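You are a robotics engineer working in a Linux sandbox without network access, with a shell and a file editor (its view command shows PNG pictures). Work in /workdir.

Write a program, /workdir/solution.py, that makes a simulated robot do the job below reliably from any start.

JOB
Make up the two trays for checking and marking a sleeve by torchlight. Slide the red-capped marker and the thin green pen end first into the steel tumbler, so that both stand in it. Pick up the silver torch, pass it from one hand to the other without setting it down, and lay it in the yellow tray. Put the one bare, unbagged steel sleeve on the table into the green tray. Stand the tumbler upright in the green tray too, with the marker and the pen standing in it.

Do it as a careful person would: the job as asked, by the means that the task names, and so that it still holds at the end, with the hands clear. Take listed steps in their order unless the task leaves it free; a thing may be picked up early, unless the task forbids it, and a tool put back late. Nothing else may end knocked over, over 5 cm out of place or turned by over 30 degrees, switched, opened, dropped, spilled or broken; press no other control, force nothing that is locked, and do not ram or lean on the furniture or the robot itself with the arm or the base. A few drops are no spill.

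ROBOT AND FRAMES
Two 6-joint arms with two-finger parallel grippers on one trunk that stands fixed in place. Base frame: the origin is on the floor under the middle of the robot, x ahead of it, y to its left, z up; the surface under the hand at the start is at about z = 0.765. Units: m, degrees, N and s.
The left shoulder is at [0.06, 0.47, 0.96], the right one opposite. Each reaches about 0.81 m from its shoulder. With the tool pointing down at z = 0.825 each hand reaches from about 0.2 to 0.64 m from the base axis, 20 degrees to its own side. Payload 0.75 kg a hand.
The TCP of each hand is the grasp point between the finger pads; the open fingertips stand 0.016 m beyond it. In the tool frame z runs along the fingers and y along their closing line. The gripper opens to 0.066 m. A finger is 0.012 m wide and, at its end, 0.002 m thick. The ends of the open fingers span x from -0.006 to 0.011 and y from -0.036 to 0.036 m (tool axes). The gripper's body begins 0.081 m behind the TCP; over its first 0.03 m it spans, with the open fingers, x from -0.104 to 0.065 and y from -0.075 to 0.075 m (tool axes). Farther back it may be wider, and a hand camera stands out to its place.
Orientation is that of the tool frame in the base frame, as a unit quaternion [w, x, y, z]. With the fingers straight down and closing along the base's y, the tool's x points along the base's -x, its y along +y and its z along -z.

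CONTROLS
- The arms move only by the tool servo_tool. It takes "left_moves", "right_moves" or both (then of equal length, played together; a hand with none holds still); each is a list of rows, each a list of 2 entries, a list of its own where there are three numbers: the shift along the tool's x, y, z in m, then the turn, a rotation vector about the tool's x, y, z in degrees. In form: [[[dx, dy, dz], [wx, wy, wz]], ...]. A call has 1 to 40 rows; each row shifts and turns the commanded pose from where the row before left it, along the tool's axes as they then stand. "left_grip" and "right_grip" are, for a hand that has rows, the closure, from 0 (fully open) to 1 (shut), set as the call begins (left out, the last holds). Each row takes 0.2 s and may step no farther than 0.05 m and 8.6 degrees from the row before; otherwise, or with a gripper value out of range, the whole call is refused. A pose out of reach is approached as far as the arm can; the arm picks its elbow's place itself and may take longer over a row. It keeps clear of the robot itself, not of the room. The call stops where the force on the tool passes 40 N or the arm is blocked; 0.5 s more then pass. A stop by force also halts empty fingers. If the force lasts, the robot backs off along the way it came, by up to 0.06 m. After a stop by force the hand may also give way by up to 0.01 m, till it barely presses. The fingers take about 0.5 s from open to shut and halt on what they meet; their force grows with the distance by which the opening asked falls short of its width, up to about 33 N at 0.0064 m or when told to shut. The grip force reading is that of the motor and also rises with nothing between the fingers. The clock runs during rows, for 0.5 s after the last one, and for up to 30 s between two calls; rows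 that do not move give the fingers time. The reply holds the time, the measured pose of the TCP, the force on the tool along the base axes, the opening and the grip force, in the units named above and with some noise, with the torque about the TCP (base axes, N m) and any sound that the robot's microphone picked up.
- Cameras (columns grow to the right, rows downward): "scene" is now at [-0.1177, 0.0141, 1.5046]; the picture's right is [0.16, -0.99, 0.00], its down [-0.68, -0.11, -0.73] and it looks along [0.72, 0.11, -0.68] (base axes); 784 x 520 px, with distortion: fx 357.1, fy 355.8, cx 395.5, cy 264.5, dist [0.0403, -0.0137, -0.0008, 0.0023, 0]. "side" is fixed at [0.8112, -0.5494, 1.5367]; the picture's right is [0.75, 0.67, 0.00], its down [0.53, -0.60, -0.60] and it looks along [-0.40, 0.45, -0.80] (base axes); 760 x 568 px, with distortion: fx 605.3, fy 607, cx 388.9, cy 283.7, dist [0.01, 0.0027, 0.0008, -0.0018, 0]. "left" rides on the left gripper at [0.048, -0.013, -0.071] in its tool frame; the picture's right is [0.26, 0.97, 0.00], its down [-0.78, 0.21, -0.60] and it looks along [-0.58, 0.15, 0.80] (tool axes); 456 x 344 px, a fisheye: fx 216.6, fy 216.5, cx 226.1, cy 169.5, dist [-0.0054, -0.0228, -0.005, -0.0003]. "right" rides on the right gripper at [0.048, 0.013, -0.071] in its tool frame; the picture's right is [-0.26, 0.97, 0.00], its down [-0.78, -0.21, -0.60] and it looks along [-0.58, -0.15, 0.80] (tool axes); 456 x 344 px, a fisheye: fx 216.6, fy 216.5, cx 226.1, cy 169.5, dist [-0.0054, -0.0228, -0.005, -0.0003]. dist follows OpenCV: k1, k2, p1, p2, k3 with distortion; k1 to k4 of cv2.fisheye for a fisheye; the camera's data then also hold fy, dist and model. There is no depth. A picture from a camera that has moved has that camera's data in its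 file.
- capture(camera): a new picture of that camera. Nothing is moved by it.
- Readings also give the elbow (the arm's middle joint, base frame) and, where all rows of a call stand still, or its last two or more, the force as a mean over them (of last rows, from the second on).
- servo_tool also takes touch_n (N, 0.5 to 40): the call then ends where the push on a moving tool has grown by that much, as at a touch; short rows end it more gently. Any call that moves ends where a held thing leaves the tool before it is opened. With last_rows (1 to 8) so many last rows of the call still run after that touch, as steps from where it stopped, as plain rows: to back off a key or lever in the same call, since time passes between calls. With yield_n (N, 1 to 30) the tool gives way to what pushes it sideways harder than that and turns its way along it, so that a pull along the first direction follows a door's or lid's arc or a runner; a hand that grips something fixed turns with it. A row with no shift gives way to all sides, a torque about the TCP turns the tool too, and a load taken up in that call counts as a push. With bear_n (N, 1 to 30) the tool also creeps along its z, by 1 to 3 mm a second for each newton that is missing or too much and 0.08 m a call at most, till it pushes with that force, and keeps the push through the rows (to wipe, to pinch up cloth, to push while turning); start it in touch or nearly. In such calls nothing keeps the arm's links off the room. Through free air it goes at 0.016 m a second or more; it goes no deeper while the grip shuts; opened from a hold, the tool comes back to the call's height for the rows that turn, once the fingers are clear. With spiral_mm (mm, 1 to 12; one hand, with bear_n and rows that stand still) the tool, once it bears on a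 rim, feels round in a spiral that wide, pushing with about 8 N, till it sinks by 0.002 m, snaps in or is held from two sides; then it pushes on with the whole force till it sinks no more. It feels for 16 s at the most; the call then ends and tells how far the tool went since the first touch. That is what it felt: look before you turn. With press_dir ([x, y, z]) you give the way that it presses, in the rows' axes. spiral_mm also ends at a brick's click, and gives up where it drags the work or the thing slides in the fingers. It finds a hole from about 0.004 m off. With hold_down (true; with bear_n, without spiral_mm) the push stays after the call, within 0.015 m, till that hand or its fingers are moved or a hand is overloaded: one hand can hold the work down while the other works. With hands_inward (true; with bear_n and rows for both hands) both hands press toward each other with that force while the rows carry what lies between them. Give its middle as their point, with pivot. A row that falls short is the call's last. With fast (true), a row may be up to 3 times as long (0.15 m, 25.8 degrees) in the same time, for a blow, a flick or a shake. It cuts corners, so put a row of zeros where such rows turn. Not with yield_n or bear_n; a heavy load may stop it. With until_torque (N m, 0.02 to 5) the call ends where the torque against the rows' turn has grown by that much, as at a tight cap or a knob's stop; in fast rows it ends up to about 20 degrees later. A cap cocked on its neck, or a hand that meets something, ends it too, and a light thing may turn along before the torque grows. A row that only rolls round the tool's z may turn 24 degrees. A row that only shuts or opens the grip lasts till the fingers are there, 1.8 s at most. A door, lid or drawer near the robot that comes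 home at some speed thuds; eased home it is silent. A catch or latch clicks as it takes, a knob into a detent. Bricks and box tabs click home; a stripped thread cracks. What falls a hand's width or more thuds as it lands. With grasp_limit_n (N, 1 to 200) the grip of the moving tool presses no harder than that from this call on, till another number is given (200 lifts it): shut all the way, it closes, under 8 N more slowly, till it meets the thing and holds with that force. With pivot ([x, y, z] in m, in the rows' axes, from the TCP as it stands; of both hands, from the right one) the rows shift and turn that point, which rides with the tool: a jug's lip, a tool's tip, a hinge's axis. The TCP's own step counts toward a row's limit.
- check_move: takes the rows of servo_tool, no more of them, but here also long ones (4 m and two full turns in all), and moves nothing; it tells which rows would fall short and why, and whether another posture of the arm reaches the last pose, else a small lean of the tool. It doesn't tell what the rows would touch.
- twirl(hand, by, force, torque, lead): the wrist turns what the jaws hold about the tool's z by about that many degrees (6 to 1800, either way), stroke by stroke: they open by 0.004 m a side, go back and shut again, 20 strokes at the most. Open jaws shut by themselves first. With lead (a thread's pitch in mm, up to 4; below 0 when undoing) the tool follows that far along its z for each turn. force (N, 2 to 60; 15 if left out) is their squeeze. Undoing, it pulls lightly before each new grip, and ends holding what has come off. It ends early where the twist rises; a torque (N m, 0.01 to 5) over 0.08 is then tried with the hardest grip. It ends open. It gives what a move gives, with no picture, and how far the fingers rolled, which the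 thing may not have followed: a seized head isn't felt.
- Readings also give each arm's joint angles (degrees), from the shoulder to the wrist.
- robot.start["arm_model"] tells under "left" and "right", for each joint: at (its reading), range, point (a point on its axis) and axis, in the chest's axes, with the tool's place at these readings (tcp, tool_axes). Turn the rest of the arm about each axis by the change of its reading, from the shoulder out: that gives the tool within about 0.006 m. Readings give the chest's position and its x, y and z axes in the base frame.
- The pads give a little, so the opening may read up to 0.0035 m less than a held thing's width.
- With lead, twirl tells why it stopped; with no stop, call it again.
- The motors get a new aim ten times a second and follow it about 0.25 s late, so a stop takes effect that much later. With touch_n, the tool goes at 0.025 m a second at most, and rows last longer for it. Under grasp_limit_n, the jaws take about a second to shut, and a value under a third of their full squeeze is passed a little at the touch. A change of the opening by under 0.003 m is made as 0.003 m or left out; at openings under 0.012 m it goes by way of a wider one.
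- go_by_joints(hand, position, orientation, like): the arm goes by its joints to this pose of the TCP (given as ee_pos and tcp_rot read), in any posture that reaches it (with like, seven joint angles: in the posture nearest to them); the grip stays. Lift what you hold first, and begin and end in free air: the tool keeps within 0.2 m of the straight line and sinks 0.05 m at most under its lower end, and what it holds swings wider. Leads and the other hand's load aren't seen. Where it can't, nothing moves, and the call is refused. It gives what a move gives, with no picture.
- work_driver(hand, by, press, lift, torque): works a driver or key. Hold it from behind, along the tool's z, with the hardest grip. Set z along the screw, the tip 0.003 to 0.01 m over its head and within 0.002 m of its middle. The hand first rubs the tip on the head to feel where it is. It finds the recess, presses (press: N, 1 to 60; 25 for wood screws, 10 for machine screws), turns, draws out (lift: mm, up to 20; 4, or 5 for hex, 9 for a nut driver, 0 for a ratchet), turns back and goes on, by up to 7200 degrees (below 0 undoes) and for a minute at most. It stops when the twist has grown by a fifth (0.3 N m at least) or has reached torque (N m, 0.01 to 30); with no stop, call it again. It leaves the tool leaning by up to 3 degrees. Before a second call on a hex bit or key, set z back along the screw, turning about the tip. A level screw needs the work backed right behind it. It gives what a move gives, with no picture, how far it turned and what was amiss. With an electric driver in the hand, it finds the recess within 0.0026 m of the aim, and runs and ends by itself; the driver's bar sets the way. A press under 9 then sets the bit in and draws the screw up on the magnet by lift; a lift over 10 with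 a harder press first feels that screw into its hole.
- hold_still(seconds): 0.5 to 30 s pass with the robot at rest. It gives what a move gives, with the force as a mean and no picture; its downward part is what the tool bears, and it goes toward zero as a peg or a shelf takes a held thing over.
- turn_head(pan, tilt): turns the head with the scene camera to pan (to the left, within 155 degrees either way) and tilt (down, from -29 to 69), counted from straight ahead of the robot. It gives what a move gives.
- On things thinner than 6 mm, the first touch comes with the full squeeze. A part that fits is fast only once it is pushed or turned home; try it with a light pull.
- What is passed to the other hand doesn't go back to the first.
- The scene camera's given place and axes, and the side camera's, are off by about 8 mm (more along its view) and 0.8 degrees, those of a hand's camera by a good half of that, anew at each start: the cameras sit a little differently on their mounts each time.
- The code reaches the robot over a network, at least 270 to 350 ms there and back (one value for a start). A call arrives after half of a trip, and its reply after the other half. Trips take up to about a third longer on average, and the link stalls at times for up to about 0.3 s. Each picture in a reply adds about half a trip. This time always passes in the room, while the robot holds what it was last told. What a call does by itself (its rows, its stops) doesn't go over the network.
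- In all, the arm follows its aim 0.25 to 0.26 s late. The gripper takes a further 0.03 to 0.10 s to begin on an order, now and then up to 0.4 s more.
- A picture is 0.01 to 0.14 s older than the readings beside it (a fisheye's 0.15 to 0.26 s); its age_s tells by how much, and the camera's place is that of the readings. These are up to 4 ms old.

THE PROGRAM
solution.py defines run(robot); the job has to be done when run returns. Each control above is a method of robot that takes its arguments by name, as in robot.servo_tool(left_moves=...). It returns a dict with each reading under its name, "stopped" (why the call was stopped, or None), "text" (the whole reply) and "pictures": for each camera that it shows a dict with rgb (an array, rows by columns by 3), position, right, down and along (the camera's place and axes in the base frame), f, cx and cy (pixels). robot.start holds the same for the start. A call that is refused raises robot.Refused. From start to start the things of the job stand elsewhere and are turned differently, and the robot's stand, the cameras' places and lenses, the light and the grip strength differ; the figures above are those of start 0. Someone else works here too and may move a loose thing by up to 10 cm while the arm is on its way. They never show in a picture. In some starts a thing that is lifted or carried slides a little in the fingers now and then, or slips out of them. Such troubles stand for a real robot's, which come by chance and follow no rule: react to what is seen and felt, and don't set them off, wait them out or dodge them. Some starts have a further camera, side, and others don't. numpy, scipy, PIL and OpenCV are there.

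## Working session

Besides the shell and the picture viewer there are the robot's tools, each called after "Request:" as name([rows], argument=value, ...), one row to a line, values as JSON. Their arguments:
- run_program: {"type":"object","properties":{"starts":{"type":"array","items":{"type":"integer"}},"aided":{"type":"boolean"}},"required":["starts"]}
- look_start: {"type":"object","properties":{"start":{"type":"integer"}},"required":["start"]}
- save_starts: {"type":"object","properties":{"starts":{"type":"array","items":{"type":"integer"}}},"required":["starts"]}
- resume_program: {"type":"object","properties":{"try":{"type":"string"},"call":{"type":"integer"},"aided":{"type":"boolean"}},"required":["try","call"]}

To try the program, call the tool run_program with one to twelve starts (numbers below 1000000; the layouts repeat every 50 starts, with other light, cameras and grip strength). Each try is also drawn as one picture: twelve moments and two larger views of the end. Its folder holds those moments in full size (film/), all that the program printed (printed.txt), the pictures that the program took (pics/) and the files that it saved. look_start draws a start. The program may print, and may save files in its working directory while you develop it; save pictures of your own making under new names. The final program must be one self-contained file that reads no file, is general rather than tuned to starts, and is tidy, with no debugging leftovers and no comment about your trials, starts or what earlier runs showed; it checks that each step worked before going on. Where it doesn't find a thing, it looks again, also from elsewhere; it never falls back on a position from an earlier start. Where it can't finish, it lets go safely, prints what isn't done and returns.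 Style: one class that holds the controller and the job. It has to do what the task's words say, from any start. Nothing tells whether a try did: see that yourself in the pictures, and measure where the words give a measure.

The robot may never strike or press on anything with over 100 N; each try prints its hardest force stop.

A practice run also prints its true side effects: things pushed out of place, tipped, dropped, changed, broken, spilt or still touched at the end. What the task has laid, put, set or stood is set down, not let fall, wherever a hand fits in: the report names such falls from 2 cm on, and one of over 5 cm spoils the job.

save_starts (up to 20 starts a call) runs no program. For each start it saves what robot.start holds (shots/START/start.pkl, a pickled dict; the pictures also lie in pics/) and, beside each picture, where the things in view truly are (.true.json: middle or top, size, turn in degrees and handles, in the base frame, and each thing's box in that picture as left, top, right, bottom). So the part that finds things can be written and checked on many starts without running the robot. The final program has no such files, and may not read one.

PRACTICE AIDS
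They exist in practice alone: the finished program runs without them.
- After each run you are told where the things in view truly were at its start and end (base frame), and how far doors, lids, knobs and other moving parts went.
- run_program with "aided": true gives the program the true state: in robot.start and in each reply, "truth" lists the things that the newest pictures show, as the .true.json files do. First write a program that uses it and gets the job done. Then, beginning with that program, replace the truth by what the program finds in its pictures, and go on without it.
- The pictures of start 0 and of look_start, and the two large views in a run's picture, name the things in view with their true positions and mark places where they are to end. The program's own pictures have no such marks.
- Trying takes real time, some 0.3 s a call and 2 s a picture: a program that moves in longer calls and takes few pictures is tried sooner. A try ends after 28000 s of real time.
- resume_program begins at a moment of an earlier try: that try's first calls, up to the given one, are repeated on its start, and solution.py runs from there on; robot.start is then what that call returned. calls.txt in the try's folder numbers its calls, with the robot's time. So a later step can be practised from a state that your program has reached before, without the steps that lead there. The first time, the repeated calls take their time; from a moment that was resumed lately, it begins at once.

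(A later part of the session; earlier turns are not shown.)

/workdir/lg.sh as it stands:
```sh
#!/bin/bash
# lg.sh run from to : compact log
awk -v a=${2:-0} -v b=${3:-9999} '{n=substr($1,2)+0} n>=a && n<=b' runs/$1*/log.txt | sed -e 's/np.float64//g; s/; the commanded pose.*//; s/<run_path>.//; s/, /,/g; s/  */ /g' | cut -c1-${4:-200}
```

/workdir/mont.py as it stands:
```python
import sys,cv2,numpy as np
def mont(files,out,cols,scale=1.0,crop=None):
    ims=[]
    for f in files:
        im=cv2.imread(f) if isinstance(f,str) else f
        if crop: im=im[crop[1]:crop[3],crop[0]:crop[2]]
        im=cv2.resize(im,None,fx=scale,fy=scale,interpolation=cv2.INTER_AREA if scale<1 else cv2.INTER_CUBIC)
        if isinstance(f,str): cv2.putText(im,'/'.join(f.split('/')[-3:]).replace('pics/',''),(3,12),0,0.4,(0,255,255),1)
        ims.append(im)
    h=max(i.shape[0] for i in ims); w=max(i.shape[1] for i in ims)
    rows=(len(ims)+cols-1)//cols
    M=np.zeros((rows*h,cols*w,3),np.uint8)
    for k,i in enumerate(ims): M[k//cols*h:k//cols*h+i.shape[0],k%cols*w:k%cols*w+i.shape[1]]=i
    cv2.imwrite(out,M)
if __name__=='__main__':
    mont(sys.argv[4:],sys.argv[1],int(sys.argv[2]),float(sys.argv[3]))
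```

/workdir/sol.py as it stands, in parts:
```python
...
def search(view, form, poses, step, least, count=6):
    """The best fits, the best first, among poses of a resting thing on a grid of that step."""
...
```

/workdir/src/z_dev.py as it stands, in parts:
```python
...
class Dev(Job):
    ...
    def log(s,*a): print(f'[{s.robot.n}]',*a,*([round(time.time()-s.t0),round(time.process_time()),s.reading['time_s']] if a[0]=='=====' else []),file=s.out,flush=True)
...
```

Request:
run_program(starts=[131,132,133,134,135,136,137,138,139,150,151,152], aided=true)

```text
start 131: the program ran to its end; ended at 576 s after 244 calls; force stops 0; side effects: none; picture: runs/028_start131/film.png
truly, at the start (base frame, m): marker pen middle [0.473, -0.487, 0.774], turned -92.0 degrees; tumbler top [0.632, -0.31, 0.769], turned -18.0 degrees; pen middle [0.362, -0.526, 0.77], turned 108.0 degrees; torch middle [0.348, -0.084, 0.787], turned 107.0 degrees; yellow sample tray top [0.57, -0.5, 0.767], turned 90.0 degrees; bare steel sleeve middle [0.346, -0.304, 0.782], turned 69.0 degrees; green bore-ok tray top [0.526, -0.058, 0.767], turned 88.0 degrees; steel tumbler middle [0.632, -0.31, 0.814], turned -18.0 degrees; green bore-ok tray middle [0.526, -0.058, 0.782], turned 88.0 degrees; yellow sample tray middle [0.57, -0.5, 0.782], turned 90.0 degrees; bagged steel sleeve middle [0.715, -0.04, 0.785], turned 130.0 degrees; milky bag middle [0.716, -0.022, 0.767]; milky bag middle [0.719, -0.032, 0.766]; light blue rag middle [0.674, 0.212, 0.774], its own corners [[0.725, 0.189, 0.768], [0.745, 0.303, 0.768], [0.592, 0.292, 0.768], [0.582, 0.133, 0.769]], 79% lying open; bagged steel sleeve middle [0.713, -0.489, 0.783], turned -172.0 degrees
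truly, at the end (base frame, m): marker pen middle [0.529, -0.014, 0.841], turned 166.0 degrees; tumbler top [0.558, -0.009, 0.78], turned 53.0 degrees; pen middle [0.527, 0.001, 0.837], turned 6.0 degrees; torch middle [0.576, -0.49, 0.787], turned -85.0 degrees; yellow sample tray top [0.57, -0.494, 0.767], turned 90.0 degrees; bare steel sleeve middle [0.521, -0.106, 0.786], turned -112.0 degrees; green bore-ok tray top [0.526, -0.058, 0.767], turned 88.0 degrees; steel tumbler middle [0.544, -0.009, 0.823], turned 53.0 degrees; yellow sample tray middle [0.57, -0.494, 0.782], turned 90.0 degrees
Setback: the torch does not sit in the left hand as planned.
Not done: the pen is not seen in the tumbler.

start 132: the program ran to its end; ended at 495 s after 209 calls; force stops 0; side effects: none; picture: runs/028_start132/film.png
truly, at the start (base frame, m): marker pen middle [0.425, -0.257, 0.774], turned -92.0 degrees; tumbler top [0.653, -0.102, 0.769], turned -4.0 degrees; pen middle [0.324, -0.289, 0.77], turned 76.0 degrees; torch middle [0.376, 0.041, 0.787], turned -171.0 degrees; yellow sample tray top [0.54, -0.283, 0.767], turned 107.0 degrees; bare steel sleeve middle [0.353, -0.112, 0.782], turned -126.0 degrees; green bore-ok tray top [0.56, 0.12, 0.767], turned 90.0 degrees; steel tumbler middle [0.653, -0.102, 0.814], turned -4.0 degrees; yellow sample tray middle [0.54, -0.283, 0.782], turned 107.0 degrees; green bore-ok tray middle [0.56, 0.12, 0.782], turned 90.0 degrees; bagged steel sleeve middle [0.713, -0.289, 0.783], turned -172.0 degrees; bagged steel sleeve middle [0.713, -0.365, 0.783], turned 112.0 degrees; bagged steel sleeve middle [0.703, -0.445, 0.783], turned 34.0 degrees; bagged steel sleeve middle [0.74, -0.215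, 0.783], turned -70.0 degrees; bagged steel sleeve middle [0.69, -0.525, 0.783], turned 53.0 degrees
truly, at the end (base frame, m): marker pen middle [0.567, 0.171, 0.837], turned 99.0 degrees; tumbler top [0.563, 0.16, 0.773], turned 39.0 degrees; pen middle [0.57, 0.145, 0.838], turned -15.0 degrees; torch middle [0.535, -0.273, 0.785], turned -69.0 degrees; yellow sample tray top [0.533, -0.277, 0.767], turned 109.0 degrees; bare steel sleeve middle [0.561, 0.076, 0.786], turned -91.0 degrees; green bore-ok tray top [0.56, 0.12, 0.767], turned 90.0 degrees; steel tumbler middle [0.563, 0.16, 0.818], turned 39.0 degrees; lid middle [0.5, -0.82, 1.013], turned 90.0 degrees; yellow sample tray middle [0.533, -0.277, 0.782], turned 109.0 degrees
Setback: the right hand closed to 0.011 m on the tumbler.
Setback: the right hand closed to 0.012 m on the tumbler.
Done: both trays are made up.

start 133: the program ran to its end; ended at 1124 s after 451 calls; force stops 0; side effects: tumbler tipped; picture: runs/028_start133/film.png
truly, at the start (base frame, m): marker pen middle [0.435, -0.093, 0.774], turned 47.0 degrees; tumbler top [0.646, 0.248, 0.769], turned 13.0 degrees; pen middle [0.355, 0.047, 0.77], turned 157.0 degrees; torch middle [0.41, 0.344, 0.787], turned 135.0 degrees; yellow sample tray top [0.57, 0.0, 0.767], turned 90.0 degrees; bare steel sleeve middle [0.355, 0.173, 0.782], turned -107.0 degrees; green bore-ok tray top [0.56, 0.42, 0.767], turned 90.0 degrees; steel tumbler middle [0.646, 0.248, 0.814], turned 13.0 degrees; green bore-ok tray middle [0.56, 0.42, 0.782], turned 90.0 degrees; yellow sample tray middle [0.57, 0.0, 0.782], turned 90.0 degrees; bagged steel sleeve middle [0.715, 0.46, 0.785], turned 130.0 degrees
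truly, at the end (base frame, m): marker pen middle [0.534, 0.496, 0.807], turned 119.0 degrees; tumbler top [0.565, 0.434, 0.794], turned -127.0 degrees; pen middle [0.519, 0.491, 0.803], turned 117.0 degrees; torch middle [0.589, -0.005, 0.787], turned 92.0 degrees; yellow sample tray top [0.568, -0.008, 0.767], turned 90.0 degrees; bare steel sleeve middle [0.562, 0.379, 0.786], turned -75.0 degrees; green bore-ok tray top [0.56, 0.42, 0.767], turned 90.0 degrees; steel tumbler middle [0.542, 0.466, 0.814], turned -127.0 degrees; lid middle [0.5, -0.52, 1.013], turned 90.0 degrees; green water bottle middle [0.5, -0.52, 0.891], turned 90.0 degrees; green bore-ok tray middle [0.56, 0.42, 0.782], turned 90.0 degrees
Setback: the left hand was stopped in row 14 (left hand): the held thing left the tool; the commanded pose is now the measured one.
Setback: the left hand closed to 0.025 m on the marker.
Setback: the left hand closed to 0.026 m on the marker.
Setback: the left hand closed to 0.026 m on the marker.
Setback: the left hand closed to 0.028 m on the marker.
Setback: the tumbler does not sit in the left hand as planned.
Setback: the tumbler is not where it was.
Setback: the tumbler is not where it was.
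Setback: the tumbler is not where it was.
Setback: the tumbler is not where it was.
Setback: the tumbler is not where it was.
Not done: the marker is not seen in the tumbler.
Not done: the pen is not seen in the tumbler.
Not done: the tumbler is not seen in the green tray.

start 134: the program ran to its end; ended at 429 s after 179 calls; force stops 0; side effects: none; picture: runs/028_start134/film.png
truly, at the start (base frame, m): marker pen middle [0.429, -0.266, 0.774], turned 86.0 degrees; tumbler top [0.522, 0.061, 0.769], turned 25.0 degrees; pen middle [0.351, -0.181, 0.77], turned 114.0 degrees; torch middle [0.388, 0.231, 0.787], turned -56.0 degrees; yellow sample tray top [0.57, -0.2, 0.767], turned 90.0 degrees; bare steel sleeve middle [0.518, -0.039, 0.782], turned -93.0 degrees; green bore-ok tray top [0.533, 0.236, 0.767], turned 95.0 degrees; steel tumbler middle [0.522, 0.061, 0.814], turned 25.0 degrees; green bore-ok tray middle [0.533, 0.236, 0.782], turned 95.0 degrees; yellow sample tray middle [0.57, -0.2, 0.782], turned 90.0 degrees; bagged steel sleeve middle [0.715, 0.26, 0.785], turned 130.0 degrees; milky bag middle [0.716, 0.278, 0.767]; milky bag middle [0.719, 0.268, 0.766]; light blue rag middle [0.674, 0.512, 0.774], its own corners [[0.725, 0.489, 0.768], [0.745, 0.603, 0.768], [0.592, 0.592, 0.768], [0.582, 0.433, 0.769]], 79% lying open; bagged steel sleeve middle [0.713, -0.189, 0.783], turned -172.0 degrees
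truly, at the end (base frame, m): marker pen middle [0.527, 0.289, 0.839], turned 173.0 degrees; tumbler top [0.538, 0.281, 0.773], turned 54.0 degrees; pen middle [0.552, 0.29, 0.838], turned -95.0 degrees; torch middle [0.581, -0.207, 0.787], turned 93.0 degrees; yellow sample tray top [0.57, -0.207, 0.767], turned 90.0 degrees; bare steel sleeve middle [0.539, 0.193, 0.786], turned -3.0 degrees; green bore-ok tray top [0.533, 0.236, 0.767], turned 95.0 degrees; steel tumbler middle [0.538, 0.281, 0.818], turned 54.0 degrees; lid middle [0.5, -0.72, 1.013], turned 90.0 degrees; green water bottle middle [0.5, -0.72, 0.891], turned 90.0 degrees
Done: both trays are made up.

start 135: the program ran to its end; ended at 500 s after 199 calls; force stops 0; side effects: none; picture: runs/028_start135/film.png
truly, at the start (base frame, m): marker pen middle [0.414, -0.266, 0.774], turned -82.0 degrees; tumbler top [0.525, -0.068, 0.769], turned 10.0 degrees; pen middle [0.348, -0.236, 0.77], turned 71.0 degrees; torch middle [0.414, 0.119, 0.787], turned 111.0 degrees; yellow sample tray top [0.519, -0.27, 0.767], turned 81.0 degrees; bare steel sleeve middle [0.333, -0.034, 0.782], turned -60.0 degrees; green bore-ok tray top [0.56, 0.17, 0.767], turned 90.0 degrees; steel tumbler middle [0.525, -0.068, 0.814], turned 10.0 degrees; yellow sample tray middle [0.519, -0.27, 0.782], turned 81.0 degrees; bagged steel sleeve middle [0.713, -0.239, 0.783], turned -172.0 degrees; green bore-ok tray middle [0.56, 0.17, 0.782], turned 90.0 degrees; bagged steel sleeve middle [0.74, -0.165, 0.783], turned -70.0 degrees; bagged steel sleeve middle [0.713, -0.315, 0.783], turned 112.0 degrees; bagged steel sleeve middle [0.703, -0.395, 0.783], turned 34.0 degrees
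truly, at the end (base frame, m): marker pen middle [0.573, 0.143, 0.839], turned 61.0 degrees; tumbler top [0.565, 0.128, 0.773], turned 83.0 degrees; pen middle [0.573, 0.117, 0.836], turned -24.0 degrees; torch middle [0.526, -0.26, 0.787], turned 85.0 degrees; yellow sample tray top [0.52, -0.264, 0.767], turned 81.0 degrees; bare steel sleeve middle [0.563, 0.211, 0.786], turned -18.0 degrees; green bore-ok tray top [0.56, 0.17, 0.767], turned 90.0 degrees; steel tumbler middle [0.565, 0.128, 0.818], turned 83.0 degrees; lid middle [0.5, -0.77, 1.013], turned 90.0 degrees; green water bottle middle [0.5, -0.77, 0.891], turned 90.0 degrees; yellow sample tray middle [0.52, -0.264, 0.782], turned 81.0 degrees
Setback: the right hand closed to 0.000 m on the marker.
Setback: the left hand closed to 0.011 m on the tumbler.
Setback: the left hand closed to 0.010 m on the tumbler.
Done: both trays are made up.

start 136: the program ran to its end; ended at 363 s after 154 calls; force stops 0; side effects: none; picture: runs/028_start136/film.png
truly, at the start (base frame, m): marker pen middle [0.42, -0.16, 0.774], turned 90.0 degrees; tumbler top [0.49, -0.003, 0.769], turned -86.0 degrees; pen middle [0.345, -0.24, 0.77], turned 110.0 degrees; torch middle [0.36, 0.177, 0.787], turned 93.0 degrees; yellow sample tray top [0.512, -0.223, 0.767], turned 86.0 degrees; bare steel sleeve middle [0.391, -0.005, 0.782], turned 152.0 degrees; green bore-ok tray top [0.553, 0.204, 0.767], turned -93.0 degrees; steel tumbler middle [0.49, -0.003, 0.814], turned -86.0 degrees; green bore-ok tray middle [0.553, 0.204, 0.782], turned -93.0 degrees; yellow sample tray middle [0.512, -0.223, 0.782], turned 86.0 degrees; bagged steel sleeve middle [0.715, 0.26, 0.785], turned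 130.0 degrees; milky bag middle [0.716, 0.278, 0.767]; milky bag middle [0.719, 0.268, 0.766]
truly, at the end (base frame, m): marker pen middle [0.576, 0.248, 0.84], turned 30.0 degrees; tumbler top [0.559, 0.245, 0.773], turned -45.0 degrees; pen middle [0.565, 0.236, 0.835], turned 142.0 degrees; torch middle [0.511, -0.233, 0.787], turned -90.0 degrees; yellow sample tray top [0.507, -0.231, 0.767], turned 87.0 degrees; bare steel sleeve middle [0.553, 0.161, 0.786], turned 170.0 degrees; green bore-ok tray top [0.553, 0.204, 0.767], turned -93.0 degrees; steel tumbler middle [0.559, 0.245, 0.818], turned -45.0 degrees; green water bottle middle [0.5, -0.72, 0.891], turned 90.0 degrees; yellow sample tray middle [0.507, -0.231, 0.782], turned 87.0 degrees
Done: both trays are made up.

start 137: the program ran to its end; ended at 381 s after 150 calls; force stops 0; side effects: none; picture: runs/028_start137/film.png
truly, at the start (base frame, m): marker pen middle [0.414, -0.243, 0.774], turned 102.0 degrees; tumbler top [0.57, -0.006, 0.769], turned -48.0 degrees; pen middle [0.337, -0.041, 0.77], turned -94.0 degrees; torch middle [0.371, 0.253, 0.787], turned -90.0 degrees; yellow sample tray top [0.526, -0.185, 0.767], turned 95.0 degrees; bare steel sleeve middle [0.41, 0.02, 0.782], turned -85.0 degrees; green bore-ok tray top [0.554, 0.173, 0.767], turned -96.0 degrees; steel tumbler middle [0.57, -0.006, 0.814], turned -48.0 degrees; yellow sample tray middle [0.526, -0.185, 0.782], turned 95.0 degrees; green bore-ok tray middle [0.554, 0.173, 0.782], turned -96.0 degrees
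truly, at the end (base frame, m): marker pen middle [0.552, 0.144, 0.839], turned 174.0 degrees; tumbler top [0.561, 0.129, 0.773], turned -9.0 degrees; pen middle [0.569, 0.12, 0.835], turned -40.0 degrees; torch middle [0.529, -0.171, 0.787], turned 97.0 degrees; yellow sample tray top [0.519, -0.176, 0.767], turned 93.0 degrees; bare steel sleeve middle [0.561, 0.214, 0.786], turned -71.0 degrees; green bore-ok tray top [0.554, 0.173, 0.767], turned -96.0 degrees; steel tumbler middle [0.561, 0.129, 0.818], turned -9.0 degrees; green water bottle middle [0.5, -0.72, 0.891], turned 90.0 degrees
Done: both trays are made up.

start 138: the program ran to its end; ended at 529 s after 217 calls; force stops 0; side effects: none; picture: runs/028_start138/film.png
truly, at the start (base frame, m): marker pen middle [0.437, -0.076, 0.774], turned 79.0 degrees; tumbler top [0.644, 0.107, 0.769], turned -61.0 degrees; pen middle [0.377, -0.101, 0.77], turned 99.0 degrees; torch middle [0.368, 0.31, 0.787], turned -121.0 degrees; yellow sample tray top [0.559, -0.107, 0.767], turned 102.0 degrees; bare steel sleeve middle [0.368, 0.093, 0.782], turned -156.0 degrees; green bore-ok tray top [0.56, 0.32, 0.767], turned 90.0 degrees; steel tumbler middle [0.644, 0.107, 0.814], turned -61.0 degrees; yellow sample tray middle [0.559, -0.107, 0.782], turned 102.0 degrees; green bore-ok tray middle [0.56, 0.32, 0.782], turned 90.0 degrees; bagged steel sleeve middle [0.713, -0.089, 0.783], turned -172.0 degrees; bagged steel sleeve middle [0.713, -0.165, 0.783], turned 112.0 degrees; bagged steel sleeve middle [0.703, -0.245, 0.783], turned 34.0 degrees
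truly, at the end (base frame, m): marker pen middle [0.556, 0.383, 0.839], turned 163.0 degrees; tumbler top [0.561, 0.369, 0.773], turned 26.0 degrees; pen middle [0.568, 0.358, 0.835], turned -45.0 degrees; torch middle [0.574, -0.115, 0.787], turned 104.0 degrees; yellow sample tray top [0.557, -0.114, 0.767], turned 100.0 degrees; bare steel sleeve middle [0.564, 0.28, 0.786], turned -86.0 degrees; green bore-ok tray top [0.56, 0.32, 0.767], turned 90.0 degrees; steel tumbler middle [0.561, 0.369, 0.818], turned 26.0 degrees; lid middle [0.5, -0.62, 1.013], turned 90.0 degrees; green water bottle middle [0.5, -0.62, 0.891], turned 90.0 degrees; green bore-ok tray middle [0.56, 0.32, 0.782], turned 90.0 degrees
Setback: the left hand closed to 0.011 m on the tumbler.
Setback: the left hand closed to 0.010 m on the tumbler.
Setback: the left hand closed to 0.019 m on the tumbler.
Done: both trays are made up.

start 139: the program ran to its end; ended at 544 s after 220 calls; force stops 3, the hardest at 45 N; side effects: none; picture: runs/028_start139/film.png
truly, at the start (base frame, m): marker pen middle [0.45, -0.047, 0.774], turned -96.0 degrees; tumbler top [0.626, 0.213, 0.769], turned -57.0 degrees; pen middle [0.313, 0.162, 0.77], turned -85.0 degrees; torch middle [0.463, 0.43, 0.787], turned -90.0 degrees; yellow sample tray top [0.57, 0.0, 0.767], turned 90.0 degrees; bare steel sleeve middle [0.438, 0.213, 0.782], turned 36.0 degrees; green bore-ok tray top [0.56, 0.42, 0.767], turned 90.0 degrees; steel tumbler middle [0.626, 0.213, 0.814], turned -57.0 degrees; yellow sample tray middle [0.57, 0.0, 0.782], turned 90.0 degrees; green bore-ok tray middle [0.56, 0.42, 0.782], turned 90.0 degrees; bagged steel sleeve middle [0.713, 0.011, 0.783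], turned -172.0 degrees; bagged steel sleeve middle [0.713, -0.065, 0.783], turned 112.0 degrees; bagged steel sleeve middle [0.703, -0.145, 0.783], turned 34.0 degrees; bagged steel sleeve middle [0.74, 0.085, 0.783], turned -70.0 degrees; bagged steel sleeve middle [0.69, -0.225, 0.783], turned 53.0 degrees
truly, at the end (base frame, m): marker pen middle [0.57, 0.364, 0.84], turned 160.0 degrees; tumbler top [0.56, 0.375, 0.773], turned -67.0 degrees; pen middle [0.551, 0.385, 0.836], turned 156.0 degrees; torch middle [0.453, -0.443, 0.782], turned -3.0 degrees; yellow sample tray top [0.57, 0.0, 0.767], turned 90.0 degrees; bare steel sleeve middle [0.564, 0.462, 0.786], turned 66.0 degrees; green bore-ok tray top [0.56, 0.42, 0.767], turned 90.0 degrees; steel tumbler middle [0.56, 0.375, 0.818], turned -67.0 degrees; lid middle [0.498, -0.516, 1.013], turned 87.0 degrees; green water bottle middle [0.498, -0.516, 0.891], turned 87.0 degrees; green bore-ok tray middle [0.56, 0.42, 0.782], turned 90.0 degrees
Setback: the right hand finds no way to set the torch down.
Setback: the right hand finds no way to set the torch down.
Setback: the right hand finds no way to set the torch down.
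Setback: the right hand was stopped in row 3 (right hand): the force on the tool passed its limit at 43 N (the readings are from after the stop); the commanded pose is now the measured one.
Setback: the right hand was stopped in row 3 (right hand): the force on the tool passed its limit at 45 N (the readings are from after the stop); the commanded pose is now the measured one.
Setback: the torch is not seen in the fingers.
Setback: the right hand does not see the torch and the yellow tray as it expects.
Setback: the right hand was stopped in row 13 (right hand): the force on the tool passed its limit at 40 N (the readings are from after the stop); the commanded pose is now the measured one.
Not done: the torch is not seen in the yellow tray.

start 150: the program ran to its end; ended at 778 s after 324 calls; force stops 0; side effects: none; picture: runs/028_start150/film.png
truly, at the start (base frame, m): marker pen middle [0.386, -0.253, 0.774], turned 135.0 degrees; tumbler top [0.651, -0.092, 0.769], turned -68.0 degrees; pen middle [0.391, -0.148, 0.77], turned 0.0 degrees; torch middle [0.396, 0.131, 0.787], turned 70.0 degrees; yellow sample tray top [0.565, -0.316, 0.767], turned -79.0 degrees; bare steel sleeve middle [0.411, -0.067, 0.782], turned -111.0 degrees; green bore-ok tray top [0.56, 0.12, 0.767], turned 90.0 degrees; steel tumbler middle [0.651, -0.092, 0.814], turned -68.0 degrees; yellow sample tray middle [0.565, -0.316, 0.782], turned -79.0 degrees; green bore-ok tray middle [0.56, 0.12, 0.782], turned 90.0 degrees; bagged steel sleeve middle [0.714, -0.289, 0.783], turned -172.0 degrees; bagged steel sleeve middle [0.74, -0.215, 0.783], turned -70.0 degrees; bagged steel sleeve middle [0.713, -0.365, 0.783], turned 112.0 degrees
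truly, at the end (base frame, m): marker pen middle [0.689, -0.091, 0.836], turned 72.0 degrees; tumbler top [0.691, -0.079, 0.769], turned -76.0 degrees; pen middle [0.685, -0.068, 0.832], turned -23.0 degrees; torch middle [0.563, -0.306, 0.787], turned -74.0 degrees; yellow sample tray top [0.563, -0.309, 0.767], turned -78.0 degrees; bare steel sleeve middle [0.564, 0.075, 0.786], turned -88.0 degrees; green bore-ok tray top [0.56, 0.12, 0.767], turned 90.0 degrees; steel tumbler middle [0.691, -0.079, 0.814], turned -76.0 degrees; lid middle [0.5, -0.82, 1.013], turned 90.0 degrees; yellow sample tray middle [0.563, -0.309, 0.782], turned -78.0 degrees
Setback: the right hand closed to 0.000 m on the tumbler.
Setback: the tumbler is not where it was.
Setback: the tumbler is not where it was.
Setback: the tumbler is not where it was.
Setback: the tumbler is not where it was.
Not done: the marker is not seen in the tumbler.
Not done: the pen is not seen in the tumbler.
Not done: the tumbler is not seen in the green tray.

start 151: the program ran to its end; ended at 397 s after 163 calls; force stops 0; side effects: none; picture: runs/028_start151/film.png
truly, at the start (base frame, m): marker pen middle [0.42, -0.16, 0.774], turned 90.0 degrees; tumbler top [0.525, 0.048, 0.769], turned 100.0 degrees; pen middle [0.37, -0.201, 0.77], turned -96.0 degrees; torch middle [0.399, 0.194, 0.787], turned -145.0 degrees; yellow sample tray top [0.508, -0.17, 0.767], turned -89.0 degrees; bare steel sleeve middle [0.349, -0.014, 0.782], turned 165.0 degrees; green bore-ok tray top [0.56, 0.22, 0.767], turned 90.0 degrees; steel tumbler middle [0.525, 0.048, 0.814], turned 100.0 degrees; yellow sample tray middle [0.508, -0.17, 0.782], turned -89.0 degrees; green bore-ok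 tray middle [0.56, 0.22, 0.782], turned 90.0 degrees
truly, at the end (base frame, m): marker pen middle [0.562, 0.25, 0.838], turned 40.0 degrees; tumbler top [0.566, 0.259, 0.773], turned 150.0 degrees; pen middle [0.544, 0.25, 0.844], turned 24.0 degrees; torch middle [0.515, -0.175, 0.787], turned 96.0 degrees; yellow sample tray top [0.519, -0.171, 0.767], turned -86.0 degrees; bare steel sleeve middle [0.561, 0.177, 0.786], turned 167.0 degrees; green bore-ok tray top [0.56, 0.22, 0.767], turned 90.0 degrees; steel tumbler middle [0.566, 0.259, 0.818], turned 150.0 degrees; green water bottle middle [0.5, -0.72, 0.891], turned 90.0 degrees
Done: both trays are made up.

start 152: the program ran to its end; ended at 458 s after 195 calls; force stops 0; side effects: none; picture: runs/028_start152/film.png
truly, at the start (base frame, m): marker pen middle [0.495, -0.18, 0.774], turned 114.0 degrees; tumbler top [0.615, 0.119, 0.769], turned 83.0 degrees; pen middle [0.367, -0.057, 0.77], turned 105.0 degrees; torch middle [0.449, 0.232, 0.787], turned 155.0 degrees; yellow sample tray top [0.62, -0.15, 0.767], turned 90.0 degrees; bare steel sleeve middle [0.46, 0.036, 0.782], turned 99.0 degrees; green bore-ok tray top [0.61, 0.27, 0.767], turned 90.0 degrees; steel tumbler middle [0.615, 0.119, 0.814], turned 83.0 degrees; green bore-ok tray middle [0.61, 0.27, 0.782], turned 90.0 degrees
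truly, at the end (base frame, m): marker pen middle [0.607, 0.325, 0.841], turned 86.0 degrees; tumbler top [0.608, 0.307, 0.773], turned 135.0 degrees; pen middle [0.611, 0.283, 0.843], turned -72.0 degrees; torch middle [0.634, -0.159, 0.787], turned 94.0 degrees; yellow sample tray top [0.619, -0.156, 0.767], turned 90.0 degrees; bare steel sleeve middle [0.611, 0.229, 0.786], turned 156.0 degrees; green bore-ok tray top [0.61, 0.27, 0.767], turned 90.0 degrees; steel tumbler middle [0.608, 0.307, 0.818], turned 135.0 degrees; lid middle [0.55, -0.67, 1.013], turned 90.0 degrees; green water bottle middle [0.55, -0.67, 0.891], turned 90.0 degrees
Setback: the left hand was stopped in row 9 (left hand): the held thing left the tool; the commanded pose is now the measured one.
Done: both trays are made up.
```

```bash
cd /workdir && grep -n "=====\|RECOVER" runs/028_start131/log.txt | cut -c1-100; ./lg.sh 028_start131 140 185 175 | grep -v "yellow tray \|sleeve \|torch \|travel.*1.06\|grip.*0.066 ->\|\] pen \|\] marker " | head -60
```

```text
9:[4] ===== marker 49 20 9.6
69:[30] ===== pen 240 28 89.5
128:[56] ===== torch 391 34 149.3
170:[68] RECOVER the torch does not sit in the left hand as planned
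263:[112] ===== sleeve 748 49 284.7
326:[140] ===== tumbler 906 57 347.6
466:[191] ===== pen 1218 72 461.0
[140] LOOK scene ('sleeve','green tray') d [-8.4,-2.1,17.1] e [-0.4,-0.6,-0.0]
[140] green tray ok [(0.87,1.0,1.0)] 
[140] tumbler ok [(0.62,1.0,0.6)] est-true [-1.7,-0.5,-0.5] tilt 0
[140] ===== tumbler 906 57 347.6
[141] LOOK scene ('tumbler','green tray') d [-8.7,-1.2,16.5] e [-0.4,-0.6,-0.1]
[141] green tray ok [(0.85,0.96,0.3)] 
[141] tumbler ok [(0.62,1.0,0.6)] est-true [-1.5,-0.6,-0.5] tilt 0
[141] plan_pick left tumbler green tray None
[141] plan_pick right tumbler green tray (6.33,'gap',0.026,'z',[0.19,-0.32,-0.93],'x',[0.21,-0.91,0.36])
[141] plan_pick right tumbler green tray (6.33,'gap',0.026,'z',[0.19,-0.32,-0.93],'x',[0.21,-0.91,0.36])
[142] travel right [0.531,-0.271,0.987] err [0.7,-1.1,-10.5] [0.1,1.4,-0.2] q [30.0,31.0,62.0,-19.0,86.0,-75.0] F [-18.7,-12.5,-4.8] w 0.0658 0.1
[143] LOOK right ('tumbler',) d [0.9,-2.1,1.2] e [-1.9,-0.6,-1.9]
[143] green tray ok [(0.91,1.0,1.0)] est-true [1.0,3.4,0.5] tilt 0
[143] tumbler ok [(0.6,1.0,0.4)] est-true [-1.7,-0.1,-0.5] tilt 0
[143] plan_pick right tumbler green tray (5.33,'gap',0.026,'z',[0.19,-0.32,-0.93],'x',[0.21,-0.91,0.36])
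[144] travel right [0.587,-0.297,0.948] err [-0.5,-0.2,0.6] [-0.2,0.2,0.0] q [25.0,41.0,52.0,-20.0,85.0,-80.0] F [-23.1,-10.8,-3.1] w 0.0658 0.0
[145] LOOK right ('tumbler',) d [0.8,-1.5,0.6] e [-1.8,-0.3,-2.1]
[145] green tray ok [(0.91,1.0,1.3)] est-true [1.1,3.4,0.5] tilt 0
[145] tumbler ok [(0.68,0.98,0.8)] est-true [-2.3,0.0,-0.5] tilt 0
[145] plan_pick right tumbler green tray (4.05,'gap',0.026,'z',[0.19,-0.32,-0.93],'x',[0.21,-0.91,0.36])
[146] grip right 0.026 -> 0.0258 0.1 F [-17.6,-8.5,-3.5]
[147] travel right [0.585,-0.295,0.913] err [-0.3,-0.4,0.7] [0.0,0.1,0.1] q [26.0,41.0,58.0,-20.0,79.0,-77.0] F [-13.6,-7.3,0.8] w 0.0258 0.1
[148] slide right [0.592,-0.307,0.88] err [-0.6,0.4,-0.1] [-0.1,0.2,-0.3] q [24.0,43.0,61.0,-21.0,74.0,-76.0] F [5.9,2.8,6.0] w 0.0258 0.0
[149] slide right [0.599,-0.318,0.848] err [1.2,-0.3,1.7] [0.3,-0.5,-0.0] q [23.0,45.0,63.0,-21.0,69.0,-76.0] F [8.0,3.5,6.4] w 0.0258 0.1
[150] pressed right [0.599,-0.318,0.848] err [1.5,-1.0,0.8] [0.4,-0.5,-0.1] q [23.0,45.0,63.0,-21.0,68.0,-76.0] F [5.6,2.6,6.2] w 0.0258 0.6
[151] grip right 0 -> 0.0096 32.9 F [3.0,2.0,6.6]
[152] LOOK right () d [1.1,-1.3,0.4] e [-1.8,-0.3,-1.6]
[152] tumbler ok [(0.43,0.7,2.3),(0.52,0.65,1.4)] est-true [0.4,4.4,-3.1] tilt 4 held [-39.9,-24.4,80.2] axis [0.393,-0.089,-0.915]
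[153] slide right [0.6,-0.318,0.899] err [-2.2,-0.5,-7.1] [0.2,1.1,0.5] q [23.0,42.0,59.0,-20.0,75.0,-79.0] F [3.2,1.6,-8.2] w 0.0035 32.9
[154] LOOK right () d [0.8,-1.4,0.5] e [-1.8,-0.2,-1.8]
[154] tumbler ok [(0.61,0.57,1.8),(0.67,0.51,0.8)] est-true [-4.2,14.7,5.7] tilt 17 held [-29.5,-27.6,73.4] axis [0.367,-0.064,-0.928]
[155] travel right [0.456,-0.004,0.901] err [1.8,-1.0,1.5] [-0.3,-0.5,-0.4] q [53.0,43.0,57.0,-12.0,61.0,-136.0] F [-15.8,-20.5,-1.1] w 0.0035 33.0
[156] LOOK right ('green tray','tumbler') d [4.4,-2.6,-2.3] e [-1.3,-0.6,-1.1]
[156] green tray ok [(0.83,0.91,1.5)] est-true [-1.0,2.1,0.5] tilt 0
[156] tumbler ok [(0.57,0.53,1.4),(0.75,0.62,1.7)] est-true [-18.6,-3.1,-1.5] tilt 19 held [-36.9,-25.0,80.4] axis [0.404,-0.09,-0.911]
[157] travel right [0.535,-0.046,0.91] err [-0.0,1.5,0.9] [-0.2,-0.1,-0.0] q [44.0,46.0,50.0,-8.0,61.0,-145.0] F [-20.0,-18.5,-3.0] w 0.0035 32.5
[158] GONE? green tray False 0.44 [(0.56,1.2),(0.72,1.8),(0.75,0.4)] seat moved [8.6,-1.8,-3.9] [0.7,3.1,0.2]
[159] slide right [0.533,-0.046,0.891] err [0.6,-0.2,0.7] [0.5,-0.1,0.1] q [44.0,48.0,48.0,-6.0,62.0,-147.0] F [-10.8,-10.6,-0.7] w 0.0035 33.2
[160] slide right [0.533,-0.046,0.845] err [2.4,1.5,13.0] [0.4,-0.9,0.0] q [44.0,50.0,51.0,-7.0,57.0,-145.0] F [-3.6,-4.6,11.8] w 0.0035 32.7
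[161] pressed right [0.533,-0.046,0.848] err [2.4,1.8,10.2] [0.4,-1.2,-0.1] q [44.0,50.0,51.0,-8.0,57.0,-145.0] F [-7.9,-7.5,4.2] w 0.0035 32.7
[162] grip right 0.026 -> 0.0255 0.1 F [-3.6,-3.7,2.2]
[163] slide right [0.511,-0.055,0.923] err [1.0,0.3,-3.5] [-0.4,0.5,-0.2] q [45.0,41.0,56.0,-7.0,62.0,-145.0] F [19.3,19.5,-0.3] w 0.0255 0.2
[167] LOOK scene ('tumbler','green tray') d [-9.2,-1.0,16.0] e [-0.5,-0.6,-0.1]
[167] green tray ok [(0.8,0.77,0.4)] 
[167] tumbler ok [(0.48,1.0,2.1)] est-true [-9.3,4.6,-5.5] tilt 18
[168] LOOK scene ('green tray','yellow tray') d [-8.8,0.3,15.6] e [-0.6,-0.6,-0.1]
[168] green tray ok [(0.82,0.7,0.3)] 
[168] tumbler ok [(0.45,1.0,1.5)] est-true [-9.1,5.1,-5.5] tilt 18
[169] travel right [0.423,-0.142,0.92] err [-0.9,-1.2,-9.8] [-0.1,1.1,0.3] q [42.0,29.0,76.0,3.0,74.0,-6.0] F [-14.2,-12.6,-1.6] w 0.0655 0.0
[170] LOOK right ('tumbler','pen') d [1.7,-2.5,-2.9] e [-2.2,-0.0,-0.8]
[170] green tray ok [(0.96,0.71,1.1)] est-true [-0.6,1.4,0.5] tilt 0
[170] tumbler MISS [(0.19,1.0,3.2),(0.3,1.0,1.8),(0.27,1.0,1.9),(0.21,1.0,0.9)] est-true [-9.3,4.9,-5.5] tilt 18
[171] travel right [0.303,-0.062,0.96] err [-0.7,1.3,0.8] [0.0,0.3,-0.1] q [57.0,40.0,50.0,6.0,108.0,11.0] F [-14.7,-23.0,-7.3] w 0.0655 0.1
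[172] LOOK right ('tumbler','pen') d [3.2,-2.7,-0.8] e [-2.5,-1.4,-1.0]
[172] tumbler ok [(0.44,0.82,1.8)] est-true [-14.6,2.9,-5.5] tilt 18
[174] LOOK scene ('pen',) d [-8.8,0.9,14.8] e [-0.6,-0.6,-0.1]
[174] green tray ok [(0.81,0.74,0.3)] 
[174] tumbler ok [(0.49,1.0,1.9)] est-true [-11.3,4.3,-5.5] tilt 18
[176] LOOK scene ('pen',) d [-9.2,2.1,14.4] e [-0.9,-0.2,-0.1]
[176] green tray ok [(0.82,0.68,0.9)] 
```

```bash
cd /workdir && python mont.py v/a.png 2 0.8 runs/028_start131/o152_right.jpg runs/028_start131/o154_right.jpg runs/028_start131/o156_right.jpg runs/028_start131/o170_right.jpg; grep -h "tumbler .* held" runs/02[4568]*/log.txt | sed 's/.*tilt \([0-9]*\) held.*/\1/' | grep -v tumbler | sort -n | uniq -c | paste -sd' ' | sed 's/  */ /g'
```

```text
 20 0 58 1 36 2 7 3 7 4 2 5 2 6 5 7 1 8 1 9 4 10 4 11 2 13 2 15 2 16 3 17 3 19 2 20 2 21 3 84
```

View /workdir/v/a.png

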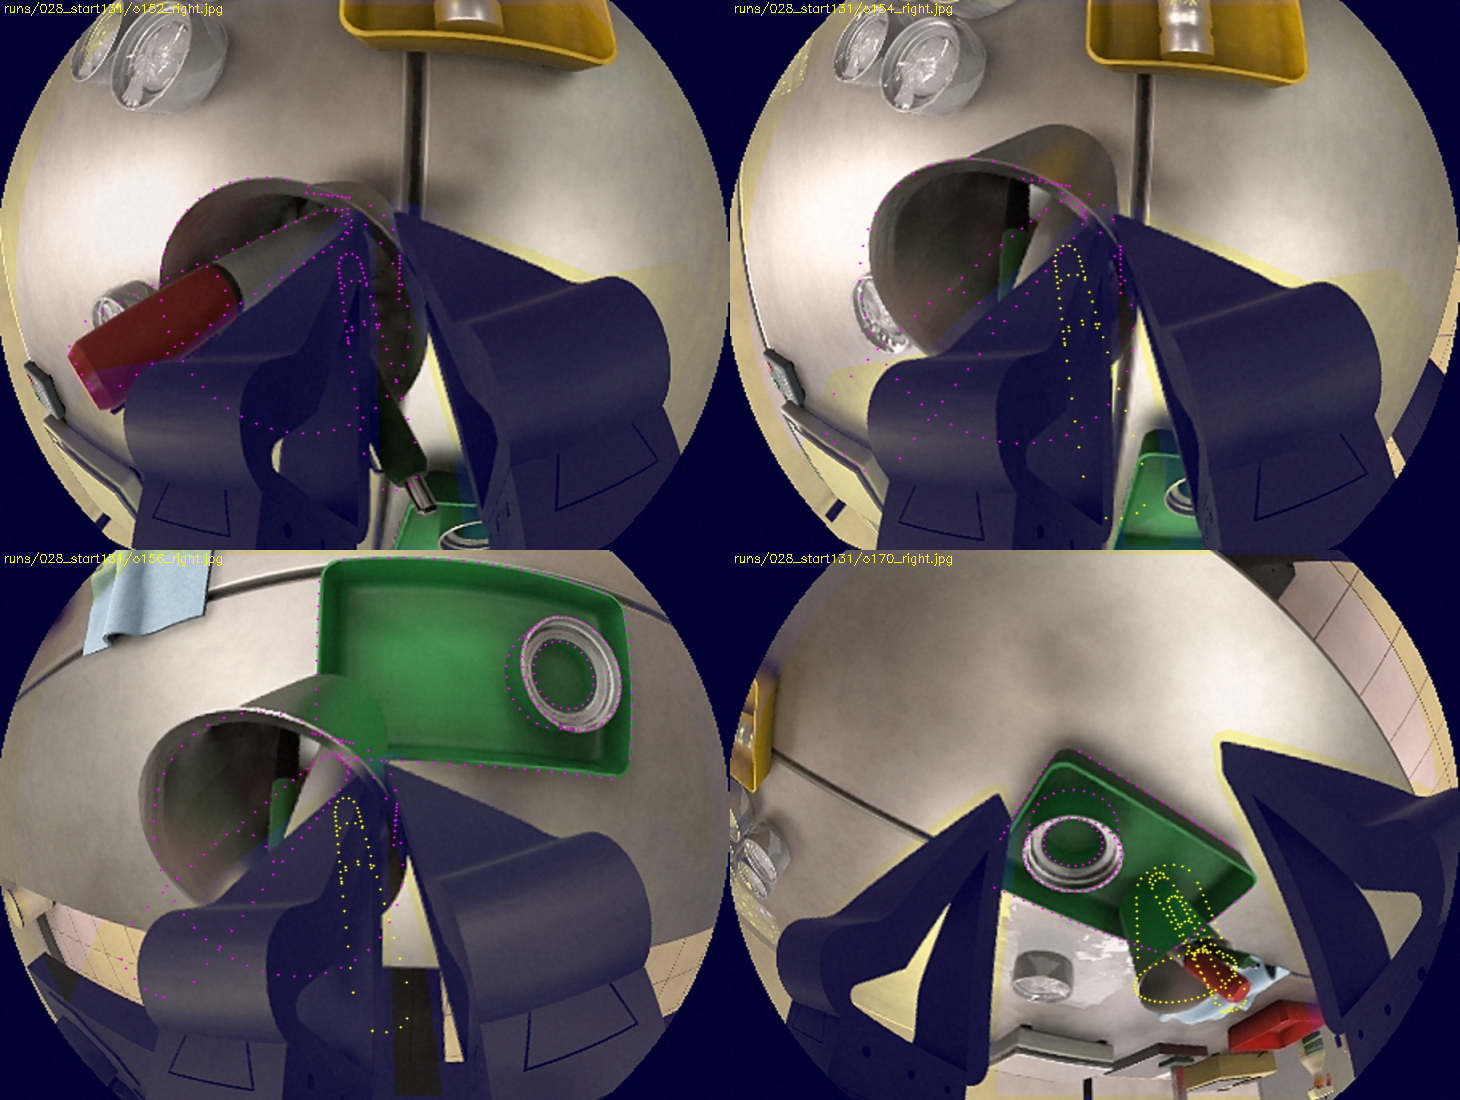

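```bash
cd /workdir && cat > tc.py <<'E'
import re,glob,sys,numpy as np
for d in sorted(d for p in sys.argv[1].split(',') for d in glob.glob(f'runs/{p}*')):
    try: L=open(d+'/log.txt').read().replace('np.float64','').split('\n')
    except: continue
    out=[];on=False;last=None;cur=None
    for l in L:
        m=re.match(r'\[(\d+)\] plan_pick \w+ (\w+)',l)
        if m: last=m.group(2)
        m=re.match(r'\[(\d+)\] grip (\w+) 0 -> (\S+)',l)
        if m and last=='tumbler': out.append(f'| w{float(m.group(3))*1000:.1f}'); cur=True; continue
        if cur:
            m=re.search(r'tumbler (ok|MISS).*tilt (\d+) held',l)
            if m: out.append('t'+m.group(2))
            m=re.search(r'pressed \w+ \[.*?\] err (\[.*?\]).* w (\S+)',l)
            if m: out.append(f's{eval(m.group(1))[2]:.0f} w{float(m.group(2))*1000:.1f}')
            if re.search(r'\] grip ',l): cur=False
    print(d[6:].replace('_start','_'),*out)
E
python tc.py 024,025,026,028
```

```text
24_100 | w7.0 t2 s5 w6.5 | w3.6 t2 t0 s2 w3.6
24_101 | w3.2 t2 t0 s0 w3.2
24_102 | w5.0 t1 t2 s-3 w5.0
24_103 | w14.9 | w4.3 t1 s-1 w4.1 | w3.1 t3 t19 s1 w2.9
24_104 | w7.5 t2 t17 s2 w4.2
24_105 | w9.8 t7 t7 t3 s5 w4.1 | w3.4 t1 t21 s0 w3.4
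24_106 | w3.1 t2 t10 s-2 w3.1
24_107 | w7.2 t1 s4 w6.5 | w3.0 t2 t3 s0 w3.0
24_108 | w4.6 t1 t2 s-0 w4.6
24_109 | w3.5 t1 t0 s2 w3.3
24_110 | w4.0 t1 t1 s-0 w4.0
24_111 | w3.4 t1 t0 s-0 w3.4
25_100 | w7.0 t1 t2 s4 w6.8 | w3.6 t1 t1 t10 t11 s1 w3.6
25_109 | w4.2 t0 t1 t1 s1 w4.0
25_112 | w6.2 t2 t2 t20 s0 w5.9
25_113 | w3.8 t2 t1 t2 s0 w3.8
25_114 | w5.9 t1 t1 t19 s0 w5.9
25_115 | w6.6 t0 | w6.3 t2 t2 t21 t0 s2 w6.0
25_116 | w6.1 t1 t4 t1 t5 s-0 w5.1
25_117 | w4.9 t1 t1 t10 s7 w4.7
25_118 | w6.4 t1 t1 t20 t17 t1 s-1 w5.6
25_119 | w6.9 t1 t1 t1 s-0 w6.7
25_120 | w10.3 | w7.2 t1 t13 s8 w3.8 | w3.4 t2 t1 t11 s1 w3.4
25_79 | w8.8 t2 t8 t1 s7 w6.5
26_120 | w10.6 | w10.3 | w6.1 t0 t1 s12 w6.1 | w3.4 t2 t1 t11 s1 w3.4
26_121 | w17.8 | w15.5 | w8.0 t3 t13 s4 w4.5 | w5.0 t1 t4 | w57.0 t84 | w57.1 t84 t84 s1 w57.1 | w8.2 t2 | w4.6 t1 t1 t0 s-1 w4.6
26_122 | w6.7 t1 t1 t4 t0 s0 w6.4
26_123 | w6.3 t0 t4 s6 w5.0 | w3.2 t2 t2 t9 s1 w3.2
26_124 | w6.1 t1 t2 t2 s6 w5.8
26_125 | w4.6 t1 t1 t0 s1 w4.6
26_126 | w7.5 t0 t2 t1 s0 w6.8
26_127 | w8.3 t0 t1 t4 t15 s-2 w7.7
26_128 | w6.8 t1 t1 s1 w6.5 | w5.4 t1 t1 t0 s0 w5.4
26_129 | w9.0 t2 t7 t6 s3 w6.6
26_130 | w4.5 t1 t1 t1 s0 w4.2
26_79 | w8.6 t2 t6 t4 s0 w6.6
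28_131 | w9.6 t4 t17 t19 s10 w3.5
28_132 | w10.9 | w11.6 | w7.1 t1 t1 s2 w6.8 | w3.7 t2 t3 t10 s1 w3.7
28_133 | w3.2 t16 | w4.0 t16 t15 t1 t0 t2 s-4 w3.6
28_134 | w3.2 t2 t2 t1 s10 w3.2
28_135 | w11.5 | w10.3 | w6.2 t0 t2 t3 s1 w5.7
28_136 | w3.9 t1 t2 t0 s1 w3.9
28_137 | w6.5 t2 t7 t5 s9 w4.7
28_138 | w11.2 | w10.4 | w19.0 | w9.0 t1 t3 t11 s3 w6.2
28_139 | w5.4 t1 t0 t2 s-2 w5.0
28_150 | w0.0
28_151 | w4.1 t0 t7 t1 s4 w3.7
28_152 | w9.7 t1 t2 t2 s-3 w9.2
```

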